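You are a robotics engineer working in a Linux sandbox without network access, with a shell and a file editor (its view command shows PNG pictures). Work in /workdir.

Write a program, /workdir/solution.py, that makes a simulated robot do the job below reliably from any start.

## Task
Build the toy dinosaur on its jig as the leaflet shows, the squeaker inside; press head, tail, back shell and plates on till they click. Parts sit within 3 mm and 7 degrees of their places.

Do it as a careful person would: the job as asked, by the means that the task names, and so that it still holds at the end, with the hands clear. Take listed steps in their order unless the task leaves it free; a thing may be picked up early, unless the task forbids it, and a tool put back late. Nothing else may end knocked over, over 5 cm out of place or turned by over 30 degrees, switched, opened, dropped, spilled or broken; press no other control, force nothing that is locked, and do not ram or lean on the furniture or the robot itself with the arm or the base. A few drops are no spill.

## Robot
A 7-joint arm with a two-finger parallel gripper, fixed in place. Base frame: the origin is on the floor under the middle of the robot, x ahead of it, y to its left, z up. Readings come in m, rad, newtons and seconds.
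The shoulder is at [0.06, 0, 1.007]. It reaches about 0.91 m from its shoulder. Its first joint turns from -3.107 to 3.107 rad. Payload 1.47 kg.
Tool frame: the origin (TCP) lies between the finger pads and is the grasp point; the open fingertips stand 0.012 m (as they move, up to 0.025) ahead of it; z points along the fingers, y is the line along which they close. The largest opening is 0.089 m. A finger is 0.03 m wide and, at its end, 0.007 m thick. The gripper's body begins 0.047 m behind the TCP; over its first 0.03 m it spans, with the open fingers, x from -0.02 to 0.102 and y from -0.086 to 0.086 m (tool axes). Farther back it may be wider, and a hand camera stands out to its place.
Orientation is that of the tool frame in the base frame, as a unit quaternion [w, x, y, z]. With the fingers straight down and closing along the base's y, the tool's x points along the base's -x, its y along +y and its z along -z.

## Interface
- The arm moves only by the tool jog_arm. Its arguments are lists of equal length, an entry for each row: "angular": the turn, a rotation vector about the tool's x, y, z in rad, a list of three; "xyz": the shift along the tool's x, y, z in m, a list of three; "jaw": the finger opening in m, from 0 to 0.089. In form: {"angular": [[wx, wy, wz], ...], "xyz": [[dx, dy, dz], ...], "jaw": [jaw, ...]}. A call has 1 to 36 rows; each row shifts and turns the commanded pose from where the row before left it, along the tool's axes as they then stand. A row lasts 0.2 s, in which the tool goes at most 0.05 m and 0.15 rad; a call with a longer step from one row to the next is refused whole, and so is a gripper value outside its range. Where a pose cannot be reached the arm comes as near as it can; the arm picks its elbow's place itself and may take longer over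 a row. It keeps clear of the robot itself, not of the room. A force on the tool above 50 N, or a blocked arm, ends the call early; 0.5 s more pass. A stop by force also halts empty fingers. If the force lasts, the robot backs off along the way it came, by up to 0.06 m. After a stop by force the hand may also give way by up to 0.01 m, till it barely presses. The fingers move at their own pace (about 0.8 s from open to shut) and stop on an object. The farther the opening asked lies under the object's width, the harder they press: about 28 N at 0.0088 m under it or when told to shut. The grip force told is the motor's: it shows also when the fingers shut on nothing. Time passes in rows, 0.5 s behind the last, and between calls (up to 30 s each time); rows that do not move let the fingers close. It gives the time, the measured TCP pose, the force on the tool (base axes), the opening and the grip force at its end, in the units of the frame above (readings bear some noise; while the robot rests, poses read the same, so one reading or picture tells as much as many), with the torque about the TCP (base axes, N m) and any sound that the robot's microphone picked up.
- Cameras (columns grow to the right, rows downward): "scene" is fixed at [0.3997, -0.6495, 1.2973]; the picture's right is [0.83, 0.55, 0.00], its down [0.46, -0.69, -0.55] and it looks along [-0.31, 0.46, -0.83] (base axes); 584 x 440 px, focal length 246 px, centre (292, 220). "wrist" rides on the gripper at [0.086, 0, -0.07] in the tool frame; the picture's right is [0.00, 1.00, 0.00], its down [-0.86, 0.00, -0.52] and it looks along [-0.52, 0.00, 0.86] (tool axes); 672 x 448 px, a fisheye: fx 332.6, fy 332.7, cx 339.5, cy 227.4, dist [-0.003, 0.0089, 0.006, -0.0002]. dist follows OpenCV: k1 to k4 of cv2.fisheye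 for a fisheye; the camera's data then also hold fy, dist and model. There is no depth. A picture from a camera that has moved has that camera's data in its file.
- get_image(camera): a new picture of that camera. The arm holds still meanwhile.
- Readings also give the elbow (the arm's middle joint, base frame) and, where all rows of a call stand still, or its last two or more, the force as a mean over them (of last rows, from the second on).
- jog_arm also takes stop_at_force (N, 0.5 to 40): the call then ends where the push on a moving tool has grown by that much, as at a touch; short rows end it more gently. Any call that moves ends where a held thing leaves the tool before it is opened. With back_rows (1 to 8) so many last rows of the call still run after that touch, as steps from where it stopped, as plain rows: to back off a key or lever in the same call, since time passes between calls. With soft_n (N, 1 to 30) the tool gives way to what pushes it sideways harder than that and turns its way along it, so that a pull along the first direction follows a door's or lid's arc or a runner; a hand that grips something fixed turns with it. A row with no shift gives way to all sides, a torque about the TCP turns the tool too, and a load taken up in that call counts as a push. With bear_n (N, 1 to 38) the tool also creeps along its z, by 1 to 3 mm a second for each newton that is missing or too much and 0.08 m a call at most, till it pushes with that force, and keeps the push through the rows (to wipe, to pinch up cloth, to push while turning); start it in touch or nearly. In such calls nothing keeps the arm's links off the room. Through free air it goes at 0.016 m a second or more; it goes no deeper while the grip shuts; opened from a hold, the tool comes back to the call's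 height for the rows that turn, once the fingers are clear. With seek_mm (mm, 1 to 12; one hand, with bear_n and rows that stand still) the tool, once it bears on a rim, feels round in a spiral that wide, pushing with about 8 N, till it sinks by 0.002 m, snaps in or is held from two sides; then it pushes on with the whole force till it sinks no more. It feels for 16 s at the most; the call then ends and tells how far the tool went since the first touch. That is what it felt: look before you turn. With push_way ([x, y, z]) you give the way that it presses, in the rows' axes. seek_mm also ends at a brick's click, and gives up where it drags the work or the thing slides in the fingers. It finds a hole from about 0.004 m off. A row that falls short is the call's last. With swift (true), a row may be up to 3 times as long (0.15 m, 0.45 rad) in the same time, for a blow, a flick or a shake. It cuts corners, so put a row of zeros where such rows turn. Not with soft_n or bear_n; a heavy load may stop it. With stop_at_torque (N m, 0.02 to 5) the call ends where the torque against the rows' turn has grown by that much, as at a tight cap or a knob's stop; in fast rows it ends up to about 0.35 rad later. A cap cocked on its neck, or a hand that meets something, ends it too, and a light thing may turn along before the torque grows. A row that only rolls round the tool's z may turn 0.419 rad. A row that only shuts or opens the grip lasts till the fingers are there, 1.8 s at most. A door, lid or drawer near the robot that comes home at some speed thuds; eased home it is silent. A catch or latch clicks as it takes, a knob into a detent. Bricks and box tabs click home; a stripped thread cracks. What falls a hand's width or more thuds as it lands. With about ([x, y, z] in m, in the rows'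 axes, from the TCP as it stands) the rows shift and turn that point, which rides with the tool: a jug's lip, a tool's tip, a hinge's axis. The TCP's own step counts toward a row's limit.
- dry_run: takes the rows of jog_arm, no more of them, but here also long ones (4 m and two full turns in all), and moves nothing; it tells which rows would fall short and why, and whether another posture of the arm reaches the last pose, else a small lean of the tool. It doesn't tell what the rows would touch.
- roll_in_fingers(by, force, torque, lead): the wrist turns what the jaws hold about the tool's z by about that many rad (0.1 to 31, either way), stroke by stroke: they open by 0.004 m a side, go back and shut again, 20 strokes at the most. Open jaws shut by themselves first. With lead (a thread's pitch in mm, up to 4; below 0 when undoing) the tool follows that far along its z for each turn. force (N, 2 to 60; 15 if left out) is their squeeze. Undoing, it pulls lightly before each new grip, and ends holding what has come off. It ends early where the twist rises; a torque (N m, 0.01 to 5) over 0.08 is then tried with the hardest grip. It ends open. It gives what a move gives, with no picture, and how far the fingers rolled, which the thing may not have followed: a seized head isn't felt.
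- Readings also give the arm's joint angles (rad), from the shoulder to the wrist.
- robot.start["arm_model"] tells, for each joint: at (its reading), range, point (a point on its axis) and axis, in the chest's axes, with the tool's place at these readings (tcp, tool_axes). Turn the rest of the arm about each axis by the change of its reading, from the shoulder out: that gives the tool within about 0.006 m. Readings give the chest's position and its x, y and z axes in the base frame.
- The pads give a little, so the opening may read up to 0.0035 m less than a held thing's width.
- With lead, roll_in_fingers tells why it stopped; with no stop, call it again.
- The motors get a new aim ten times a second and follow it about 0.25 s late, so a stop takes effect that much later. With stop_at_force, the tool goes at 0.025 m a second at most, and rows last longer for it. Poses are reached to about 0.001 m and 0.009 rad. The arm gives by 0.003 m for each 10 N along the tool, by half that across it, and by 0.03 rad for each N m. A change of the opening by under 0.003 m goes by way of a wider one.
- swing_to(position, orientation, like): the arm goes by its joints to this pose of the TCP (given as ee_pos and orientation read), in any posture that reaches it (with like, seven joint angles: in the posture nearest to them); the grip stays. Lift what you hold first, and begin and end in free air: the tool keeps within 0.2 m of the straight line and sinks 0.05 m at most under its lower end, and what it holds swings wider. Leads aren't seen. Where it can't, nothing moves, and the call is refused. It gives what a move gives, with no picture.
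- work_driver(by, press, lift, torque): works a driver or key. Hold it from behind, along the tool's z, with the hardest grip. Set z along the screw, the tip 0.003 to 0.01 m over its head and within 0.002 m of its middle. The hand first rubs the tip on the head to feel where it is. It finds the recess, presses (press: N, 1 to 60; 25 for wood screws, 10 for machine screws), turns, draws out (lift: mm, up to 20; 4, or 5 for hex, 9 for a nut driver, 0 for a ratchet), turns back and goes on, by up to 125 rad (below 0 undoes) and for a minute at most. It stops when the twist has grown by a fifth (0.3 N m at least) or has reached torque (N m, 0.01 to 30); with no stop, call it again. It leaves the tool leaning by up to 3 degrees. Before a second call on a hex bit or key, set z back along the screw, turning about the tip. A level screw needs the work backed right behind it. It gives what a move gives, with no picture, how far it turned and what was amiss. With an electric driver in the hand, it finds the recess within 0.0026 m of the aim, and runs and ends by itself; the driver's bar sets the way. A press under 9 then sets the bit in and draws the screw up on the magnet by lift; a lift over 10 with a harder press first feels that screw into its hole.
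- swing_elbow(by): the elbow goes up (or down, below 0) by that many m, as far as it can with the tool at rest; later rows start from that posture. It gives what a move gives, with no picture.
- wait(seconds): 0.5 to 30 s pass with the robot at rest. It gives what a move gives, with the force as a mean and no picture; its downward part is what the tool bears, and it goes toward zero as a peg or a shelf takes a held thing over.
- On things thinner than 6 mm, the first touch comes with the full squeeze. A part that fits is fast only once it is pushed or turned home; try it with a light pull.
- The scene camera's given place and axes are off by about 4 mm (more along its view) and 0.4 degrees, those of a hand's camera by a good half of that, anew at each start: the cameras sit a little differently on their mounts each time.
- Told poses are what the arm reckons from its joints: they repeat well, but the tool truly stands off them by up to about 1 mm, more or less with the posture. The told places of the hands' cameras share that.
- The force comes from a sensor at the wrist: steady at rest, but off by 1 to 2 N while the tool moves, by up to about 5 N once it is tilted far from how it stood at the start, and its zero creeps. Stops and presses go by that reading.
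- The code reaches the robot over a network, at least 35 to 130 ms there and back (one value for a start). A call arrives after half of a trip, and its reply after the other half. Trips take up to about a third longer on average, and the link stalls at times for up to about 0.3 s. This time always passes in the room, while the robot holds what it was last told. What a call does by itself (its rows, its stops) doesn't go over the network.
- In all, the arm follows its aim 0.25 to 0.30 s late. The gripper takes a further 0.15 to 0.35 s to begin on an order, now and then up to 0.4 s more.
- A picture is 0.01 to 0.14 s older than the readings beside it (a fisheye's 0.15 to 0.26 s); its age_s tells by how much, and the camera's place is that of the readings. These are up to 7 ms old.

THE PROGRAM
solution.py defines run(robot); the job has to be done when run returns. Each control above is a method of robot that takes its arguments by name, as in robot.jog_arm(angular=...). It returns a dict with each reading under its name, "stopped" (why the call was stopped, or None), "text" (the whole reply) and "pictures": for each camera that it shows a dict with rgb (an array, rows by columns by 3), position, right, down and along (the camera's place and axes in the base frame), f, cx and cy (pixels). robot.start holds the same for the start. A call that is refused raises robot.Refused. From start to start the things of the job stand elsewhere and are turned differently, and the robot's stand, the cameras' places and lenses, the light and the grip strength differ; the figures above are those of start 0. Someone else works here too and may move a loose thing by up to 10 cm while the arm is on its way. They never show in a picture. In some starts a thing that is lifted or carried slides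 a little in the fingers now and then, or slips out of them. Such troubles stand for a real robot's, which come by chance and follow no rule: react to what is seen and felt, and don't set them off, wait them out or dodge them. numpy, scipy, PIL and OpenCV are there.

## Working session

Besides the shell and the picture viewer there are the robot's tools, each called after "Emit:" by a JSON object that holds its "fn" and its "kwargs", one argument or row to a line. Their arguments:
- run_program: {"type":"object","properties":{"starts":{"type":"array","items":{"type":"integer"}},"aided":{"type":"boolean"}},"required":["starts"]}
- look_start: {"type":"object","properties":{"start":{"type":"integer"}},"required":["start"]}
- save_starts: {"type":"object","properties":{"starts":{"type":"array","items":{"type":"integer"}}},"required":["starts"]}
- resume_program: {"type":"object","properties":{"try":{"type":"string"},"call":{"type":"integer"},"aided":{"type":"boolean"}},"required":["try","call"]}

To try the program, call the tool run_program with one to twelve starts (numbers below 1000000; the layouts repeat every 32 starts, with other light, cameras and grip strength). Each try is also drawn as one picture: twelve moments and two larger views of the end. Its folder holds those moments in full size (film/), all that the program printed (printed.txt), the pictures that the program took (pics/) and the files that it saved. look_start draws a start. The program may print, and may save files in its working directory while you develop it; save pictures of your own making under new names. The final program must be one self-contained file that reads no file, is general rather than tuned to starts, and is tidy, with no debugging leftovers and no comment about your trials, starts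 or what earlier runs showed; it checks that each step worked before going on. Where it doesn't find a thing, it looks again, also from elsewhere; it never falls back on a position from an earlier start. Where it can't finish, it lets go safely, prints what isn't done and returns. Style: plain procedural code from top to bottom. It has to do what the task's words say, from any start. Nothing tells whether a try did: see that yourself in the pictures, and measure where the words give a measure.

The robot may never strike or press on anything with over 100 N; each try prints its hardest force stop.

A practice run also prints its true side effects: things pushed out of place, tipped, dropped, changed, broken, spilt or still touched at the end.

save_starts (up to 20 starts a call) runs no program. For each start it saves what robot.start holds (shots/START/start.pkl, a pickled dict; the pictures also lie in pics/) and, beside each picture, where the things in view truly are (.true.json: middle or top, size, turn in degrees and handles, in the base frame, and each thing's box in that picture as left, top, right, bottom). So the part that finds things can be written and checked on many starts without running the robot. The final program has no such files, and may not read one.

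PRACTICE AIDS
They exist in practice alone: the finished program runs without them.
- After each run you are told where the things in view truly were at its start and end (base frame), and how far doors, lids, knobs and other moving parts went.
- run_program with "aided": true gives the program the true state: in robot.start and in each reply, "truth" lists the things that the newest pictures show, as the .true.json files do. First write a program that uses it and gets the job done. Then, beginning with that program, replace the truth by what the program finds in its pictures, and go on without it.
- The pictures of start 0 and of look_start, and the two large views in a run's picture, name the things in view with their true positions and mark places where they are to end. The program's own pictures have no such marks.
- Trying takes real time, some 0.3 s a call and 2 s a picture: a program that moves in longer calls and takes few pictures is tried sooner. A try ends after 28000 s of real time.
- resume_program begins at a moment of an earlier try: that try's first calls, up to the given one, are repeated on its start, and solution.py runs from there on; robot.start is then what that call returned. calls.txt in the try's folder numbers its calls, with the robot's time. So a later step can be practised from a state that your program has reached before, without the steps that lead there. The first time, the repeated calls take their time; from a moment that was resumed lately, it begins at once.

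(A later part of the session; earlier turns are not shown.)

```bash
cd /workdir && cat src/i_plan.py
```

```text
# ---------------------------------------------------------------- choosing a grip that suits both ends of a move

def clears_own_part(shape, grip):
    """Whether a held part touches the hand with the pads alone."""
    distances = box_distances(carry(grip["in_hand"], shape["skin"][::2]), hand_boxes(grip["width"] + 3 * MM))
    return distances[0].min() > 0 and distances[1:].min() > 2 * MM


def waist(part, x, half):
    """The points of a part's surface (in its own frame) that lie within half of x along it, all in mm."""
    skin = part["shape"]["skin"] / MM
    return skin[np.abs(skin[:, 0] - x) < half]


def level_grips(part):
    """Grips as in GRIPS, straight across a long part that has rolled over."""
    roll, found = roll_of(part["T"]), []
    for x in WAISTS.get(part["kind"], ()) if abs(roll) > 0.4 else ():
        points = waist(part, x, 6)
        found.append((5, 0, -np.degrees(roll), x, (points[:, 2].min() + points[:, 2].max()) / 2,
                      np.ptp(points @ [0, np.cos(roll), -np.sin(roll)]), (9, 5, 3)))
    return found


def grips_for(part):
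    """All ways to hold a part, the best first. Each gives the part's pose in the tool's frame."""
    kind, found = part["kind"], []
    for cost, spin, roll, x, z, width, depths in GRIPS[kind] + level_grips(part):
        for flip in (0,) if kind in ROUND + TWO_WAY and not roll else (0, 180):
            for tilt in range(-90, 91, 15):
                axes = Rotation.from_euler("XZY", [roll, spin + flip, tilt], degrees=True).as_matrix() @ downward(0)
                for rank, depth in enumerate(depths):
                    for side in (0, 3, -3, 5.5, -5.5, 8, -8, 10, -10, 12, -12):
                        pinch = np.array([side * MM, 0, tip_reach(width * MM) - depth * MM])
                        found.append({"in_hand": pose(pinch - axes.T @ [x * MM, 0, z * MM], axes.T), "width": width * MM, "pinch": pinch,
                                      "style": cost, "cost": cost + 0.7 * (tilt / 45) ** 2 + 0.5 * rank + 1.5 * (side / 12) ** 2})
    return sorted(found, key=lambda grip: grip["cost"])


def alike_poses(kind, T):
    """The poses in which a part is the same as in this one."""
    if kind in ROUND and lean(T) > 0.05:
        T = pose(T[:3, 3], np.column_stack([np.cross(unit(np.cross(UP, T[:3, 2])), T[:3, 2]), unit(np.cross(UP, T[:3, 2])), T[:3, 2]]))
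    count = 24 if kind in ROUND else 2 if kind in TWO_WAY else 1
    return [T @ flat_pose(0, 0, 0, 2 * np.pi * k / count) for k in range(count)]


def site(point, part, held):
    """What the hand and the arm have to keep clear of when they work on a part at a point."""
    return {"cloud": surroundings(point, [part]), "sky": skyline([part] * held), "low_sky": skyline([part], least=0.015),
            "free": not held and not on_toy(part)}


def stance(T, width, margins, least, where, load, dearest):
    """The best way for the arm to come straight down to a tool pose, with the widest opening that has room there."""
    slant = np.arccos(-T[2, 2].clip(-1, 1))
    options = sorted(postures(T), key=posture_cost) if slant < 1.6 and dearest > 0 and floor_room(T, width) > least else []
    if not options or 0.8 * slant ** 2 + posture_cost(options[0]) > dearest:
        return None
    shut, rooms = clearance(T, width, where["cloud"]), []
    for margin, cost in margins if shut > least else ():
        room = min(clearance(shifted(T, lift * UP), width + 2 * margin, where["cloud"]) for lift in (0, 0.012, 0.035))
        if room > least:
            rooms.append((cost + 3 * ramp(-min(room, shut), -least - 0.004, -least) ** 2, margin))
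        if room > least + 0.004:
            break
    for posture in options if rooms else ():
        cost, margin = min(rooms)
        arm = arm_cloud(T, posture["elbow"], posture["wrist"])
        lift = 0.003 - headroom(where["sky"], np.vstack([hand_cloud(width + 2 * margin), load]), T, posture["elbow"], posture["wrist"])
        if lift < 0.18 and np.all(arm[:, 2] > where["low_sky"][map_cells(arm)]):
            above = nearest_posture(shifted(T, lift * UP), posture["joints"])
            if above and np.abs(above["joints"] - posture["joints"]).max() < 0.5 + 3 * lift:
                cost += 0.8 * slant ** 2 + max(posture_cost(posture), posture_cost(above)) + 5 * max(0, lift - 0.08)
                return {"tool": T, "above": shifted(T, lift * UP), "joints": above["joints"], "opening": width + 2 * margin, "cost": cost}
    return None


def swing_cost(a, b):
    """Larger for a long way between two postures, the more so where the forearm has to turn over."""
    return 0.05 * np.abs(b - a).max() + 1.5 * max(0, abs(b[4] - a[4]) - 1.3)


def best_stance(tools, joints, dearest, *details):
    best = None
    for T in sorted(tools, key=lambda T: abs(wrap(heading(T) - bearing(T[:3, 3])))):
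        found = stance(T, *details, dearest)
        if found and found["cost"] + swing_cost(joints, found["joints"]) < dearest:
            best = dict(found, cost=found["cost"] + swing_cost(joints, found["joints"]))
            dearest = best["cost"] - 0.15
            if dearest < 0.05:
                break
    return best


def plan_pick(part, grip, where, dearest):
    """The best stance for picking a part up. One that is free to turn also comes into line between pads that are askew."""
    margins, up, best = ((7 * MM, 0), (4.5 * MM, 0.5), (3 * MM, 1.5)), part["T"][2, :3], None
    askew = [(0, [(0, 0, 0)], margins)]
    if part["kind"] in PLATES and floor_under(part["T"][None, :3, 3])[0] < part["T"][2, 3] + 5 * MM:
        if lean(part["T"]) < 0.2 and grip["style"] == 0:
            askew += [(2.5, [(0, 0, 0.25), (0, 0, -0.25)], margins[:1]),
                      (5, [(roll, 0, yaw) for roll in (0.2, -0.2) for yaw in (0.25, -0.25)], margins[:1])]
        elif lean(part["T"]) > 1:
            askew += [(cost, [up * yaw, -up * yaw], margins[:1]) for cost, yaw in ((3, 0.2), (7, 0.4))]
    elif part["kind"] in WAISTS and where["free"]:
        askew += [(cost, [up * yaw, -up * yaw], ((margin * MM, 0),)) for cost, yaw, margin in ((6, 0.3, 10), (9, 0.55, 14.5))]
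    pinch = pose(carry(inverse(grip["in_hand"]), grip["pinch"]))
    for cost, turns, margins in askew:
        tools = [part["T"] @ pinch @ pose(R=turn(by)) @ inverse(part["T"] @ pinch) @ T @ inverse(grip["in_hand"])
                 for T in alike_poses(part["kind"], part["T"]) for by in turns]
        found = best_stance(tools, state["joints"], dearest - cost, grip["width"], margins, 0.8 * MM, where, np.zeros((0, 3)))
        if found:
            dearest = found["cost"] + cost
            best = dict(found, cost=dearest)
    return best


def plan_place(part, grip, goals, where, joints, dearest):
    """The best stance for setting a part that is held so at one of the goals."""
    load, best = carry(grip["in_hand"], part["shape"]["skin"][::4]), None
    in_socket = carry(goals[0], part["shape"]["skin"])[:, 2].min() > state["table_height"] + 5 * MM
    for high, cost in LET_GO.get(part["kind"], ((0, 0),)) if in_socket else LET_GO_ON_TABLE:
        tools = [shifted(T, UP * high * MM) @ inverse(grip["in_hand"]) for goal in goals for T in alike_poses(part["kind"], goal)]
        found = best_stance(tools, joints, dearest - cost, grip["width"], ((4 * MM, 0), (2 * MM, 0.3)), -0.3 * MM, where, load)
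        if found:
            dearest = found["cost"] + cost
            best = dict(found, cost=dearest, goal=shifted(found["tool"] @ grip["in_hand"], -UP * high * MM))
    return best


def plan_move(part, goals, dearest, picks, styles=np.inf):
    """The cheapest grip with which the part can be both picked up and set at one of the goals; None if there is none.

    picks keeps the stances for picking the part up from one call to the next.
    """
    source, target, best = site(middle_of(part), part, False), site(goals[0][:3, 3], part, True), None
    for number, grip in enumerate(grips_for(part)):
        left = dearest - grip["cost"]
        if left < 0.3:
            break
        if grip["style"] <= styles:
            if number not in picks:
                picks[number] = clears_own_part(part["shape"], grip) and plan_pick(part, grip, source, 14)
            pick = picks[number]
            place = pick and plan_place(part, grip, goals, target, pick["joints"], left - pick["cost"])
            if place:
                dearest = grip["cost"] + pick["cost"] + place["cost"]
                best = {"grip": grip, "pick": pick, "place": place, "cost": dearest}
    return best


def free_spots(part):
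    """Three places on the table in easy reach, with room round them, to set a part down; the best first."""
    heights, grid = skyline([part], least=0.015) - state["table_height"], map_points(z=state["table_height"])
    room, elbow_room = (cv2.distanceTransform(free.astype(np.uint8), cv2.DIST_L2, 5) * CELL
                        for free in ((heights < 0.016) & on_table(grid), heights < 0.15))
    out, spots = np.linalg.norm((grid - state["shoulder"])[..., :2], axis=2), []
    liking = (np.minimum(room - part["shape"]["radius"], 0.08) + 0.3 * np.minimum(elbow_room, 0.2) - 0.2 * np.abs(out - 0.48)
              - 0.6 * (np.abs(out - 0.52) - 0.1).clip(0) - 0.03 * np.linalg.norm(grid - middle_of(part), axis=2) - (room < 0.03))
    for _ in range(3):
        spots.append(grid.reshape(-1, 3)[liking.argmax()])
        liking[np.linalg.norm(grid - spots[-1], axis=2) < 0.14] = -9
    return spots


def set_down(part, R, spot):
    """The poses in which a part that is turned by R rests on a spot, facing all ways."""
    return [resting(part["shape"], turn(UP * yaw) @ R, spot, spot[2]) for yaw in np.radians(np.arange(0, 360, 30))]


def stopovers(part, spot):
    """Ways to put a part down so as to grip it anew: a name, what is then left to pay, the poses, and what bears it."""
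    kind, shape, found = part["kind"], part["shape"], []
    for board in things("board") if kind in PLATES else ():
        for slot in (board["T"] @ pose(np.array([x, RAIL_Y, 8]) * MM) for fits, x, _ in RAIL_SLOTS if fits == kind):
            if not any(np.linalg.norm((middle_of(other) - slot[:3, 3])[:2]) < 0.015 for other in things(*PLATES)):
                found.append(("slot", 4 + 100 * max(0, np.linalg.norm((slot[:3, 3] - state["shoulder"])[:2]) - 0.69), [slot], [board]))
    found.append(("upright", 14 if kind in PLATES else 3.5, set_down(part, np.eye(3), spot)[:1 if kind in ROUND else 12], []))
    lying = [("lying", 7 if kind in ROUND else 12, turn([0, -np.pi / 2, 0]) @ turn(UP * np.pi / 2))] if kind in ROUND + PLATES else []
    for name, left, R in lying + ([("edge", 6, turn([0, np.radians(-PLATE_EDGE), 0]))] if kind in PLATES else []):
        found.append((name, left, [resting(shape, turn(UP * (bearing(spot) + aside)) @ R, spot, spot[2]) for aside in (0, -0.6, 0.6)], []))
    if kind in ("belly", "back") and abs(roll_of(part["T"])) > 0.4:
        for left, tipped in ((5, (0, 0.5, 0)), (7, (0, 0.9, 0)), (8, (0.5, 0, 0))):
            found.append(("tipped", left, set_down(part, turn(tipped), spot) + set_down(part, turn(np.negative(tipped)), spot), []))
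    yaws = bearing(spot) - heading(part["T"]) + np.array([0, -0.5, 0.5, np.pi, np.pi - 0.5, np.pi + 0.5])
    return found + [("as it is", 16, [resting(shape, turn(UP * yaw) @ part["T"][:3, :3], spot, spot[2]) for yaw in yaws], [])]


def touching(top, tilt, at):
    """The tool poses, facing all ways, in which the shut fingertips touch a place from above with this spot of theirs (mm)."""
    turns = [turn(UP * (heading(top) + yaw)) @ turn([0, -tilt, 0]) @ downward(0) for yaw in np.radians(np.arange(0, 360, 30))]
    return [pose(top[:3, 3] - R @ [at[0] * MM, at[1] * MM, tip_reach(0)], R) for R in turns]


def hindrances(part, where):
    """The surface points that a part could run into as it slides along its floor."""
    return cKDTree(where["cloud"][where["cloud"][:, 2] > skin_of(part)[:, 2].min() + 2.5 * MM, :3])


def stroke_stance(tools, stroke, least, where):
    """The stance for the first of these poses from which the shut fingertips are free to make a stroke."""
    for tool in tools:
        stances = [stance(T, 0, ((0, 0),), least, where, np.zeros((0, 3)), 4.5) for T in (tool, shifted(tool, stroke))]
        if all(stances):
            return dict(stances[0], stroke=stroke)
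    return None


def plan_roll(part):
    """A stance and a level stroke with which the shut fingertips roll a head or a tail back toward its foot."""
    T, points = part["T"], carry(part["T"], waist(part, WAISTS[part["kind"]][0], 7) * MM)
    top, where = np.append(points.mean(0)[:2], points[:, 2].max()), site(middle_of(part), part, False)
    across = unit(np.cross(UP, T[:3, 0]))
    for way in (way for way in (across, -across) if way @ T[:3, 2] < 0.35 and where["free"]):
        rolled = np.vstack([skin_of(part) + far * way for far in (0.01, 0.02)])
        if np.ptp(floor_under(rolled)) == 0 and hindrances(part, where).query(rolled)[0].min() > 3 * MM:
            turns = [(turn(way * tilt) @ downward(np.arctan2(way[1], way[0]) + yaw), tilt) for tilt in (0, 0.35, -0.35) for yaw in (0, np.pi)]
            tools = [pose(top - 11 * MM * way - R[:, 2] * (tip_reach(0) + 7 * MM * abs(tilt)), R) for R, tilt in turns]
            found = stroke_stance(tools, STROKE * way, 2 * MM, where)
            if found:
                return found
    return None


def plan_drag(part):
    """A stance and a level stroke with which the shut fingertips draw a part away from what hems it in."""
    def room(by):
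        return others.query(skin[::4] + by, distance_upper_bound=0.05)[0].clip(0, 0.05).mean()

    skin, middle, where = skin_of(part), middle_of(part), site(middle_of(part), part, False)
    others, crest, floor = hindrances(part, where), skin[skin[:, 2] > skin[:, 2].max() - 1.5 * MM], floor_under(middle[None])[0]
    strokes = [turn(UP * yaw)[:, 0] * STROKE * share for yaw in np.radians(np.arange(0, 360, 30)) for share in (1, 0.6)]
    for stroke in sorted(strokes, key=room, reverse=True) if skin[:, 2].min() < floor + 3 * MM else ():
        swept = np.vstack([skin + share * stroke for share in (0.5, 1)])
        if room(stroke) > room(0) + 3 * MM and floor_under(middle[None] + 1.2 * stroke)[0] == floor and others.query(swept)[0].min() > MM:
            for top in (crest.mean(0), (crest.mean(0) + 2 * crest[np.argmax(crest @ stroke)]) / 3):
                tools = [tool for tilt, side in TOUCHES for tool in touching(pose(top), tilt, (side, 0))]
                found = stroke_stance(tools, stroke, MM, where)
                if found:
                    return found
    return None


def plan_step(part, goals):
    """The next move for a part: straight to a goal or to a stopover, where that is too hard or the part lies on the toy."""
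    picks = {}
    best = None if on_toy(part) else plan_move(part, goals, 16, picks, styles=3)
    for rank, spot in enumerate(free_spots(part)):
        for name, left, poses, bearers in stopovers(part, spot) if not best or best["cost"] > (18 if rank else 4.5) else ():
            left += 8 * part["stops"].count(name) + rank + 30 * (name == "as it is" and np.linalg.norm(spot - middle_of(part)) < 0.07)
            move = plan_move(part, poses, (best["cost"] if best else 45) - left, picks)
            if move:
                best = dict(move, cost=move["cost"] + left, bearers=bearers, stop=name)
    return best


def plan_for(part, goals):
    """What to do next with a part: roll it back, carry it, or first draw it out where it is hard to get at."""
    may_stroke = part["stops"][-3:] != ("stroke",) * 3
    roll = may_stroke and part["kind"] in ON_POSTS and abs(roll_of(part["T"])) > 0.8 and plan_roll(part)
    if roll:
        return roll
    step = plan_step(part, goals)
    hard = not step or step["grip"]["cost"] + step["pick"]["cost"] > 9 and (part["failures"] > 0 or over_jig(middle_of(part)))
    return may_stroke and hard and plan_drag(part) or step


def plan_press(part):
    """A stance for pressing on a part's top with the shut fingertips."""
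    top, where = part["T"] @ pose(UP * SOCKETS[part["kind"]][2] * MM), site(middle_of(part), part, False)
    for dearest, least in ((2.5, 0), (4, -MM), (12, -MM)):
        for tilt, side in TOUCHES[:7]:
            tools = touching(top, tilt, (side, 3 * (part["kind"] in PLATES)))
            found = best_stance(tools, state["joints"], dearest, 0, ((0, 0),), least, where, np.zeros((0, 3)))
            if found:
                return found
    return None
```

```bash
cd /workdir && cat src/j_handle.py src/z_run.py
```

```text
# ---------------------------------------------------------------- handling a part

def holding():
    return state["gap"] > 3 * MM


def has_stayed(part):
    """Whether a last picture from above still shows the part where it was seen; its pose is refined by that."""
    view, screens, doubt = take_view(), members(things("board", "tray") + toy()), [0.001] * 3 + [0.02] * 3
    shown = contour(part["shape"], part["T"], view, screens)["length"] > 40
    if shown and part["failures"] < 2 and fit(members([part]), [view], doubt, screens=screens)[1] < 0.4:
        return False
    part["T"] = fit(members([part]), state["last_views"] + [view], doubt, widths=(2, 1.5, 1, 1), screens=screens)[0] @ part["T"]
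    return True


def come_down(tool, opening):
    """Lowers the open fingers round a part; for a grip near the floor they feel for that. Returns the pose reached."""
    slide(shifted(tool, UP * (state["tool"][2, 3] - tool[2, 3])))
    room = floor_room(tool, opening)
    if slide(shifted(tool, UP * 4 * MM), stride=0.005, stop_at_force=5)["stopped"]:
        return None
    if room < 2.5 * MM and push_down(6 * MM + room, 3):
        error = floor_room(state["tool"], opening)
        if error > 3 * MM:
            return None
        tool = shifted(tool, UP * error)
        slide(tool, rest=1)
    elif slide(tool, stride=0.002, rest=1, stop_at_force=4)["stopped"] and state["tool"][2, 3] > tool[2, 3] + 2.5 * MM:
        return None
    return tool


def pick_up(part, grip, pick):
    """Grips a part and lifts it. Tells whether the hand holds it."""
    set_jaw(pick["opening"])
    before = middle_of(part)
    if not travel(pick["above"], pick["joints"]) or not has_stayed(part):
        return False
    tool = come_down(shifted(pick["tool"], middle_of(part) - before), pick["opening"])
    if tool is not None:
        set_jaw(0)
        if abs(state["gap"] - grip["width"]) < max(2.5 * MM, 0.1 * grip["width"]):
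            aside = (carry(inverse(state["tool"]) @ tool, grip["pinch"]) - grip["pinch"]) * [1, 0, 1]
            state["held"], part["in_hand"], part["pinch"] = part, shifted(grip["in_hand"], aside), grip["pinch"]
        else:
            set_jaw(max(pick["opening"], state["gap"] + 6 * MM))
    slide(shifted(state["tool"], UP * 0.02), stride=0.008)
    slide(shifted(state["tool"], UP * (pick["above"][2, 3] - state["tool"][2, 3])))
    return state["held"] is not None and holding()


def measure_in_hand(part, view, screens):
    """Finds the held part between the fingers, also where it has slid or swung."""
    T, across, pinch = state["tool"] @ part["in_hand"], state["tool"][:3, 1], carry(state["tool"], part["pinch"])
    level = unit(np.cross(UP, across))
    axes = np.column_stack([level, across, np.cross(level, across)])
    down, best = axes[:, 2] * -np.sign(axes[2, 2]), (0.3, T)
    edgewise = part["kind"] in PLATES and abs(T[:3, 1] @ across) < 0.5
    twists = (-0.24, -0.12, 0.12, 0.24) if edgewise or part["kind"] in ON_POSTS else ()
    swings = (-0.6, -0.45, -0.3, -0.15, 0.15, 0.3, 0.45, 0.6)
    rounds = ([(0, slid, 0, 0) for slid in (0, 3, 6, 9, 12)],
              [(0, slid, 0, 0) for slid in (-4, -8)] + [(aside, slid, 0, 0) for aside in (-8, -4, 4, 8) for slid in (0, 4, 8)]
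              + [(0, slid, 0, twisted) for slid in (0, 4) for twisted in twists],
              [(0, slid, swung, 0) for slid in (0, 5, 10) for swung in swings],
              [(0, 0, swung, twisted) for swung in swings[2:6] for twisted in twists])
    for guessed in rounds:
        for aside, slid, swung, twisted in guessed:
            R = turn(swung * across + twisted * T[:3, 1 if edgewise else 2])
            start = pose(pinch + (aside * level + slid * down) * MM, R) @ pose(-pinch) @ T
            odd = bool(aside or swung or twisted)
            moved = odd or slid != 0
            doubt = np.array([0.0008 + 0.001 * odd, 0.0004, 0.001 + 0.001 * moved, 0.008, 0.015 + 0.04 * moved, 0.015])
            if edgewise or twisted:
                doubt[[1, 3, 5]] += 0.0005, 0.04, 0.04
            motion, quality = fit([(part["shape"], start)], [view], doubt, axes, (5, 3, 2, 1.5, 1, 1), screens)
            placed = carry(start @ inverse(T), pinch)
            strain = max(0, np.linalg.norm(carry(motion, placed) - placed) / MM - 1.5)
            best = max(best, (quality - 0.05 * moved - 0.05 * odd - 0.08 * strain, motion @ start), key=lambda found: found[0])
        if best[0] > 0.48:
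            break
    part["in_hand"] = inverse(state["tool"]) @ best[1]
    return best[0]


def locate(group, views, screens):
    """How far things that are joined stand off from where they were taken to be; None if the views don't show them."""
    others = members(thing for thing in toy() if not any(thing is other for other in group))
    for widths, doubt in (((5, 3, 2, 1.5, 1, 1), 0.001), ((16, 11, 7, 5, 3, 2, 1.5, 1, 1), 0.008)):
        motion, quality = fit(members(group), views, [doubt, doubt, 0.0006, 0.001, 0.001, 10 * doubt], widths=widths, screens=others + screens)
        if quality > 0.5:
            return motion
    return None


def aim(part, goal, bearers):
    """Measures the held part and its goal in one picture. Returns the goal as seen; None if it isn't there."""
    view = take_view()
    if not holding():
        return None
    measure_in_hand(part, view, members(bearers))
    motion = locate(bearers, [view], [(part["shape"], state["tool"] @ part["in_hand"])]) if bearers else np.eye(4)
    return None if motion is None else motion @ goal


def short_of(part, goal):
    """How far the held part is above its goal."""
    return (state["tool"] @ part["in_hand"])[2, 3] - goal[2, 3]


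def hover(part, goal, height, aside=(0, 0)):
    """Brings the part over its goal, or a little aside (mm along and across the camera's line). Tells whether it was free to go."""
    across = unit(state["tool"][:3, 1] * [1, 1, 0])
    T = shifted(goal, UP * height + (aside[0] * np.cross(across, UP) + aside[1] * across) * MM) @ inverse(part["in_hand"])
    if slide(T, stride=0.005, rest=1, stop_at_force=5)["stopped"]:
        slide(shifted(state["tool"], UP * 8 * MM), stride=0.004)
        return False
    return True


def push_in(part, goal, clicks):
    """Lowers the held part from just over its socket. Tells whether it went in. A head or tail is only started on its post."""
    inside, before = SOCKETS[part["kind"]][1] * MM, state["clicks"]
    if part["kind"] in ON_POSTS:
        push_down(short_of(part, goal) - LET_GO[part["kind"]][0][0] * MM, 4)
        return short_of(part, goal) < inside
    for force in (3, 5, 8):
        if not push_down(short_of(part, goal) + 9 * MM, force) or not holding():
            return False
        short = short_of(part, goal)
        if state["clicks"] > before:
            return True
        if short < 1.2 * MM and not clicks or force > 3 and short > inside:
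            break
    return short < inside


def set_in(part, goal, seen, bearers):
    """Sets the held part into its socket, feeling round where it meets the rim. Returns its pose there, or None."""
    entry, clicks = SOCKETS[part["kind"]][0] * MM, part["kind"] in CLICKING and bearers[0]["kind"] != "board"
    blocked = 0
    for aside in FEELERS:
        blocked += not hover(part, seen, entry + 6 * MM)
        again = aim(part, goal, bearers)
        if not holding() or blocked > 2:
            break
        seen = seen if again is None else again
        if hover(part, seen, entry + 4 * MM, aside) and push_in(part, seen, clicks):
            return seen
        slide(shifted(state["tool"], UP * max(0, entry + 6 * MM - short_of(part, seen))), stride=0.004)
    return None


def let_go(part, T, opening, away):
    """Opens the fingers and draws the hand away, out of reach of the part."""
    set_jaw(max(opening, state["gap"] + 4.5 * MM))
    state["held"], part["T"], part["sure"], part["fitted"] = None, T, False, False
    slide(shifted(state["tool"], away), stride=0.008)
    rise()


def deliver(part, place, bearers):
    """Carries the held part to where it goes, sets it there and lets go. Tells whether all that went well."""
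    seen = aim(part, place["goal"], bearers) if travel(place["above"], place["joints"]) and holding() else None
    if seen is None:
        return False
    hover(part, seen, short_of(part, seen))
    if bearers:
        seen = set_in(part, place["goal"], seen, bearers)
    elif hover(part, seen, 16 * MM):
        push_down(short_of(part, seen) + 12 * MM, 2.5)
    if seen is None or not holding():
        return False
    let_go(part, seen, place["opening"], UP * 0.02 if bearers else -0.03 * state["tool"][:3, 2])
    return True


def give_up(part):
    """Frees the hand after a move that went wrong: it sets the part down (and returns True), or notes where it fell."""
    if holding():
        rise()
        measure_in_hand(part, take_view(), [])
        spot, grip = free_spots(part)[0], {"in_hand": part["in_hand"], "width": state["gap"]}
        for R in (np.eye(3), part["T"][:3, :3], (state["tool"] @ part["in_hand"])[:3, :3]):
            place = holding() and plan_place(part, grip, set_down(part, R, spot), site(spot, part, True), state["joints"], 20)
            if place and deliver(part, place, []):
                return True
    if holding() and push_down(0.2, 3):
        let_go(part, state["tool"] @ part["in_hand"], 0, UP * 0.02)
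        return True
    part["T"] = state["tool"] @ part["in_hand"]
    state.update(held=None, things=things(but=[part]), lost_at=np.append(middle_of(part)[:2], state["table_height"] + 0.015))
    slide(shifted(state["tool"], UP * 0.02))
    rise()
    return False


def stroke_over(part, stance):
    """Rolls or draws a part along under the shut fingertips."""
    set_jaw(0)
    if travel(stance["above"], stance["joints"]):
        slide(shifted(stance["tool"], UP * 6 * MM), stride=0.005, stop_at_force=4)
        if push_down(12 * MM, 3):
            slide(shifted(state["tool"], stance["stroke"]), stride=0.0012, bear_n=4, push_way=(-state["tool"][2, :3]).tolist())
        rise()
    part.update(sure=False, fitted=False, looks=0, failures=0, stops=part["stops"] + ("stroke",))
    state.update(last_seen=None, upset=over_jig(middle_of(part)))


def press(part):
    """Presses a part home with the shut fingertips, harder each time, till it clicks."""
    stance, before = plan_press(part), state["clicks"]
    set_jaw(0)
    if stance and travel(stance["above"], stance["joints"]):
        slide(shifted(stance["tool"], UP * 12 * MM), stride=0.005, stop_at_force=4)
        for force in (3, 6, 9, 12, 16)[:5 if part["kind"] in ON_POSTS + ("back", "large plate") else 2]:
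            if not push_down(state["tool"][2, 3] - stance["tool"][2, 3] + 9 * MM, force) or state["clicks"] != before:
                break
        rise()


# ---------------------------------------------------------------- the job

def set_up(robot):
    note(robot.start)
    picture = robot.start["pictures"]["wrist"]
    state.update(robot=robot, jaw=WIDE_OPEN, mount_fix=np.eye(4), mat=mat_colour(picture["rgb"]), calibrated=False,
                 shapes=build_shapes(), things=[], held=None, last_seen=None, last_views=[], lost_at=None, upset=False,
                 arm={name: np.array(value) for name, value in robot.start["arm_model"].items()},
                 chest=np.array(robot.start["chest position"]), mount=inverse(state["tool"]) @ told_camera(picture))
    state["shoulder"] = state["chest"] + state["arm"]["point"][0]
    state["table_height"] = state["shoulder"][2] - SHOULDER_HEIGHT
    state["places"] = [{"step": step, "kind": kind, "on": bearer, "offset": flat_pose(x * MM, y * MM, z * MM, np.radians(yaw)),
                        "part": None, "failures": 0} for step, kind, bearer, x, y, z, yaw in PLACES]


def survey():
    """Finds the table, what stands on it and which way the jig points, and corrects the camera on the jig."""
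    for _ in range(3):
        views = first_look()
        if not views:
            break
        find_big_things(views)
        near = []
        for tilts in ((0,), (0,), (0,), (0.6, -0.4, 0.35)) if things("jig") else ():
            near += filter(None, [look_at(things("jig")[0]["T"][:3, 3], near, 0.22, tilts)])
        if len(near) > 1 and calibrate(near):
            for view in views + near:
                view["open"] = open_pixels(view)
            jig = things("jig")[0]
            jig["T"] = right_way_round("jig", jig["T"], near)[0]
            for thing in things("tray", "board", "leaflet"):
                thing["T"] = fit_flat(thing["kind"], thing["T"], views)[0]
            find_parts(views, state["table"][:3, 3], 0.72, False)
            return True
        state["mount_fix"] = np.eye(4)
    return False


def searches(kind):
    """Ever wider ways to look for a part that isn't where it was; each turn of the loop does one."""
    set_jaw(WIDE_OPEN)
    yield find_parts(overview(travel), state["table"][:3, 3], 0.72, False)
    for x, y in ((0, 0.07), (0.09, 0.03), (0, -0.07), (-0.09, -0.03)):
        yield inspect(carry(things("jig")[0]["T"], [x, y, 0.025]), kind, 0.1)
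    depth, width = state["table_size"] - 0.13
    for x in np.linspace(-depth, depth, 3):
        for y in np.linspace(-width, width, 5):
            yield inspect(carry(state["table"], [x, y, 0.015]), kind, 0.17)


def promise(thing, kind):
    """How much a loose thing is worth going to for a part of this kind; one that lies on the jig comes first."""
    near_jig = thing["quality"] > 0.6 and over_jig(middle_of(thing))
    return (thing["likeness"].get(kind, 0) + (thing["kind"] == kind) * (0.3 + 0.8 * near_jig) + 0.1 * (thing is state["last_seen"])
            + (0.2 if thing["sure"] else -0.1 * thing["looks"]) - 0.25 * thing["failures"])


def find(kind):
    """A loose part of this kind, just seen from close by; None if there is none to be found."""
    wider, least, colour = searches(kind), 0.55, state["shapes"][kind]["colour"]
    for _ in range(70):
        if state["lost_at"] is not None:
            point, state["lost_at"] = state["lost_at"], None
            inspect(point, kind, 0.16)
            state["last_seen"] = None
        likely = [thing for thing in loose(*PARTS_BY_COLOUR[colour]) if not thing["sure"] and thing["looks"] == 0
                  or thing["kind"] == kind and (thing["looks"] < 2 or thing["fitted"] and thing["quality"] > least)]
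        if not likely:
            if next(wider, False) is False:
                if least == 0:
                    break
                least = 0
            continue
        part = max(likely, key=lambda thing: promise(thing, kind))
        if part is state["last_seen"] and part["kind"] == kind and (part["sure"] or part["looks"] > 1):
            return part
        point, known = middle_of(part), part["sure"] or not part["fitted"] and part["quality"] > 0.55
        part["fitted"] = False
        seen = inspect(point, kind)
        if seen is None or np.linalg.norm(middle_of(seen) - point) > 0.03:
            part["looks"] += 1
            state["lost_at"] = point if known else None
    return None


def bearers_of(place):
    """What a place is on, with the parts already built beside it."""
    beside = [other["part"] for other in state["places"] if other["on"] == place["on"] and other["part"] and other is not place]
    return [thing for thing in toy() if thing["kind"] == place["on"]] + beside


def borne(place):
    return any(thing["kind"] == place["on"] for thing in toy())


def goal_of(place):
    return bearers_of(place)[0]["T"] @ place["offset"]


def filled(*kinds):
    return [place for place in state["places"] if place["part"] and (not kinds or place["kind"] in kinds)]


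def all_clicked():
    return state["clicks"] >= len(filled(*CLICKING))


def look_over(point, bearers, screens):
    """Two pictures of a point on the toy. The toy's pose is corrected by what they show of the bearers."""
    set_jaw(WIDE_OPEN)
    views = []
    for _ in range(2):
        views += filter(None, [look_at(point, views, 0.18)])
    motion = locate(bearers, views, screens)
    for thing in toy() if motion is not None else ():
        thing["T"] = motion @ thing["T"]
    return views


def colour_shown(shape, T, views, screens):
    """The share of a part's outline that has the part's colour just inside it."""
    inside = [np.zeros(1)]
    for view in views:
        line = contour(shape, T, view, screens)
        inside.append(sample(view["maps"][shape["colour"]], line["uv"] - 3 * line["normal"])[line["outline"]])
    return np.concatenate(inside).mean()


def sits(part, place, views):
    """How a part sits: "home", "near" enough to be pressed home, or "away". Its pose is brought up to date."""
    kind, shape, goal = part["kind"], part["shape"], goal_of(place)
    screens, swing, found = members(thing for thing in toy() if thing is not part), 0.002 / shape["radius"], []
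    for high in (0, 3, 7):
        start = shifted(goal, UP * high * MM)
        motion, quality = fit([(shape, start)], views, [0.002] * 3 + [swing] * 3, widths=(5, 3, 2, 1.5, 1, 1), screens=screens)
        found.append((quality - 0.01 * high, motion @ start))
    quality, T = max(found, key=lambda match: match[0])
    off = (carry(T, shape["middle"]) - carry(goal, shape["middle"])) / MM
    askew = lean(inverse(goal) @ T) if kind in ROUND else np.linalg.norm(turn_vector(inverse(goal) @ T))
    slack = 2 if kind in CLICKING else 1
    if (quality < 0.45 or np.linalg.norm(off[:2]) > 2.5 * slack or abs(off[2]) > 9 or askew > 0.2 * slack
            or colour_shown(shape, T, views, screens) < 0.3 or kind in MARKS and mark_seen(kind, T, views) < -0.5 and not part["built"]):
        return "away"
    part["T"] = flat_pose(*T[:3, 3], heading(T))
    return "home" if np.linalg.norm(off) < 2.3 and askew < 0.09 else "near"


def check(place):
    """Looks at a part in its place and presses it where it isn't home. One that is elsewhere counts as loose again."""
    part = place["part"]
    for presses in range(3):
        verdict = sits(part, place, look_over(middle_of(part), bearers_of(place), members([part])))
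        if verdict == "home" or verdict == "near" and part["kind"] in CLICKING and all_clicked():
            return
        if verdict == "away" and presses:
            break
        if verdict == "near" and presses < 2:
            press(part)
    place.update(part=None, failures=place["failures"] + 1)
    part.update(built=False, sure=False, fitted=False, looks=0)
    state["lost_at"] = middle_of(part)


def occupy(place, part):
    """Counts a part as built in, presses it till it clicks and checks it. Parts that rode along on it keep their places."""
    place["part"], part["built"] = part, True
    for rider in filled():
        if rider["step"] > place["step"] and borne(rider):
            rider["part"]["T"] = goal_of(rider)
    if part["kind"] in CLICKING and not all_clicked():
        press(part)
    check(place)


def look_over_toy():
    jig, top = things("jig")[0], max(thing["T"][2, 3] for thing in toy())
    return look_over(np.append(jig["T"][:2, 3], top + 0.015), [jig], [])


def after_fall(kind):
    """Looks whether a part has fallen onto the toy, or even into its place."""
    views = look_over_toy()
    for place in [place for place in state["places"] if place["kind"] == kind and place["part"] is None]:
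        part = new_thing(kind, goal_of(place))
        if sits(part, place, views) != "away":
            state["things"].append(part)
            state["lost_at"] = None
            return occupy(place, part)
    if any(part["kind"] == kind and part["sure"] and over_jig(middle_of(part))
           for part in find_parts(views, middle_of(things("jig")[0]), 0.13, True, kind)):
        state["lost_at"] = None


def review(step):
    """Checks all that can be seen of the toy as far as it is built, since one part may have disturbed another."""
    views, state["upset"] = look_over_toy(), False
    for place in filled():
        shown = place["step"] <= step and borne(place) and not filled(COVERED_BY.get(place["kind"]))
        if shown and sits(place["part"], place, views) != "home":
            check(place)
    for place in filled(*CLICKING)[::-1]:
        if place["step"] == step and not all_clicked():
            press(place["part"])


def fill(places):
    """Makes one move toward filling one of these places, which all take the same kind of part."""
    part = find(places[0]["kind"])
    if part and state["upset"] and not on_toy(part):
        return review(places[0]["step"])
    plan = part and plan_for(part, [goal_of(place) for place in places])
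    if plan and "stroke" in plan:
        places[0]["failures"] += 0.25
        return stroke_over(part, plan)
    state.update(last_seen=None, clicks=min(state["clicks"], len(filled(*CLICKING))))
    if not plan:
        places[0]["failures"] += 1 if part else MOST_FAILURES
        if part:
            part["failures"] += 1
            state["things"] = things(but=[thing for thing in loose() if over_jig(middle_of(thing)) and thing is not part])
        return
    place = min(places, key=lambda place: np.linalg.norm(goal_of(place)[:3, 3] - plan["place"]["goal"][:3, 3]))
    state["upset"] = on_toy(part)
    if not (pick_up(part, plan["grip"], plan["pick"]) and deliver(part, plan["place"], plan.get("bearers", bearers_of(place)))):
        place["failures"] += 1
        part["failures"] += 1
        if state["held"]:
            state["upset"] = True
            if not give_up(part):
                after_fall(part["kind"])
    elif "stop" in plan:
        place["failures"] += 0.25
        part.update(stops=part["stops"] + (plan["stop"],), failures=-1, looks=0)
    else:
        occupy(place, part)


def build():
    """Fills the places in the leaflet's order. The toy is reviewed after each step of several parts."""
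    for _ in range(MOST_MOVES):
        empty = [place for place in state["places"] if place["part"] is None]
        if not empty or empty[0]["failures"] >= MOST_FAILURES:
            return
        places = [place for place in state["places"] if place["step"] == empty[0]["step"]]
        try:
            fill([place for place in empty if place is empty[0] or place["kind"] == empty[0]["kind"] == "leg"])
            if (len(places) > 1 or state["upset"]) and all(place["part"] for place in places):
                review(empty[0]["step"])
        except state["robot"].Refused:
            empty[0]["failures"] += 1
            if state["held"]:
                give_up(state["held"])


def run(robot):
    set_up(robot)
    if not survey():
        print("Not done: the jig was not found.")
        return
    build()
    set_jaw(WIDE_OPEN)
    travel(*overlook(bearing(state["tool"][:3, 3]), 0.5))
    missing = [place["kind"] for place in state["places"] if place["part"] is None]
    if missing:
        print("Not done, not in place:", ", ".join(missing))
    elif not all_clicked():
        print("All parts are in place, but not every click was heard.")
    else:
        print("The dinosaur is built.")
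```

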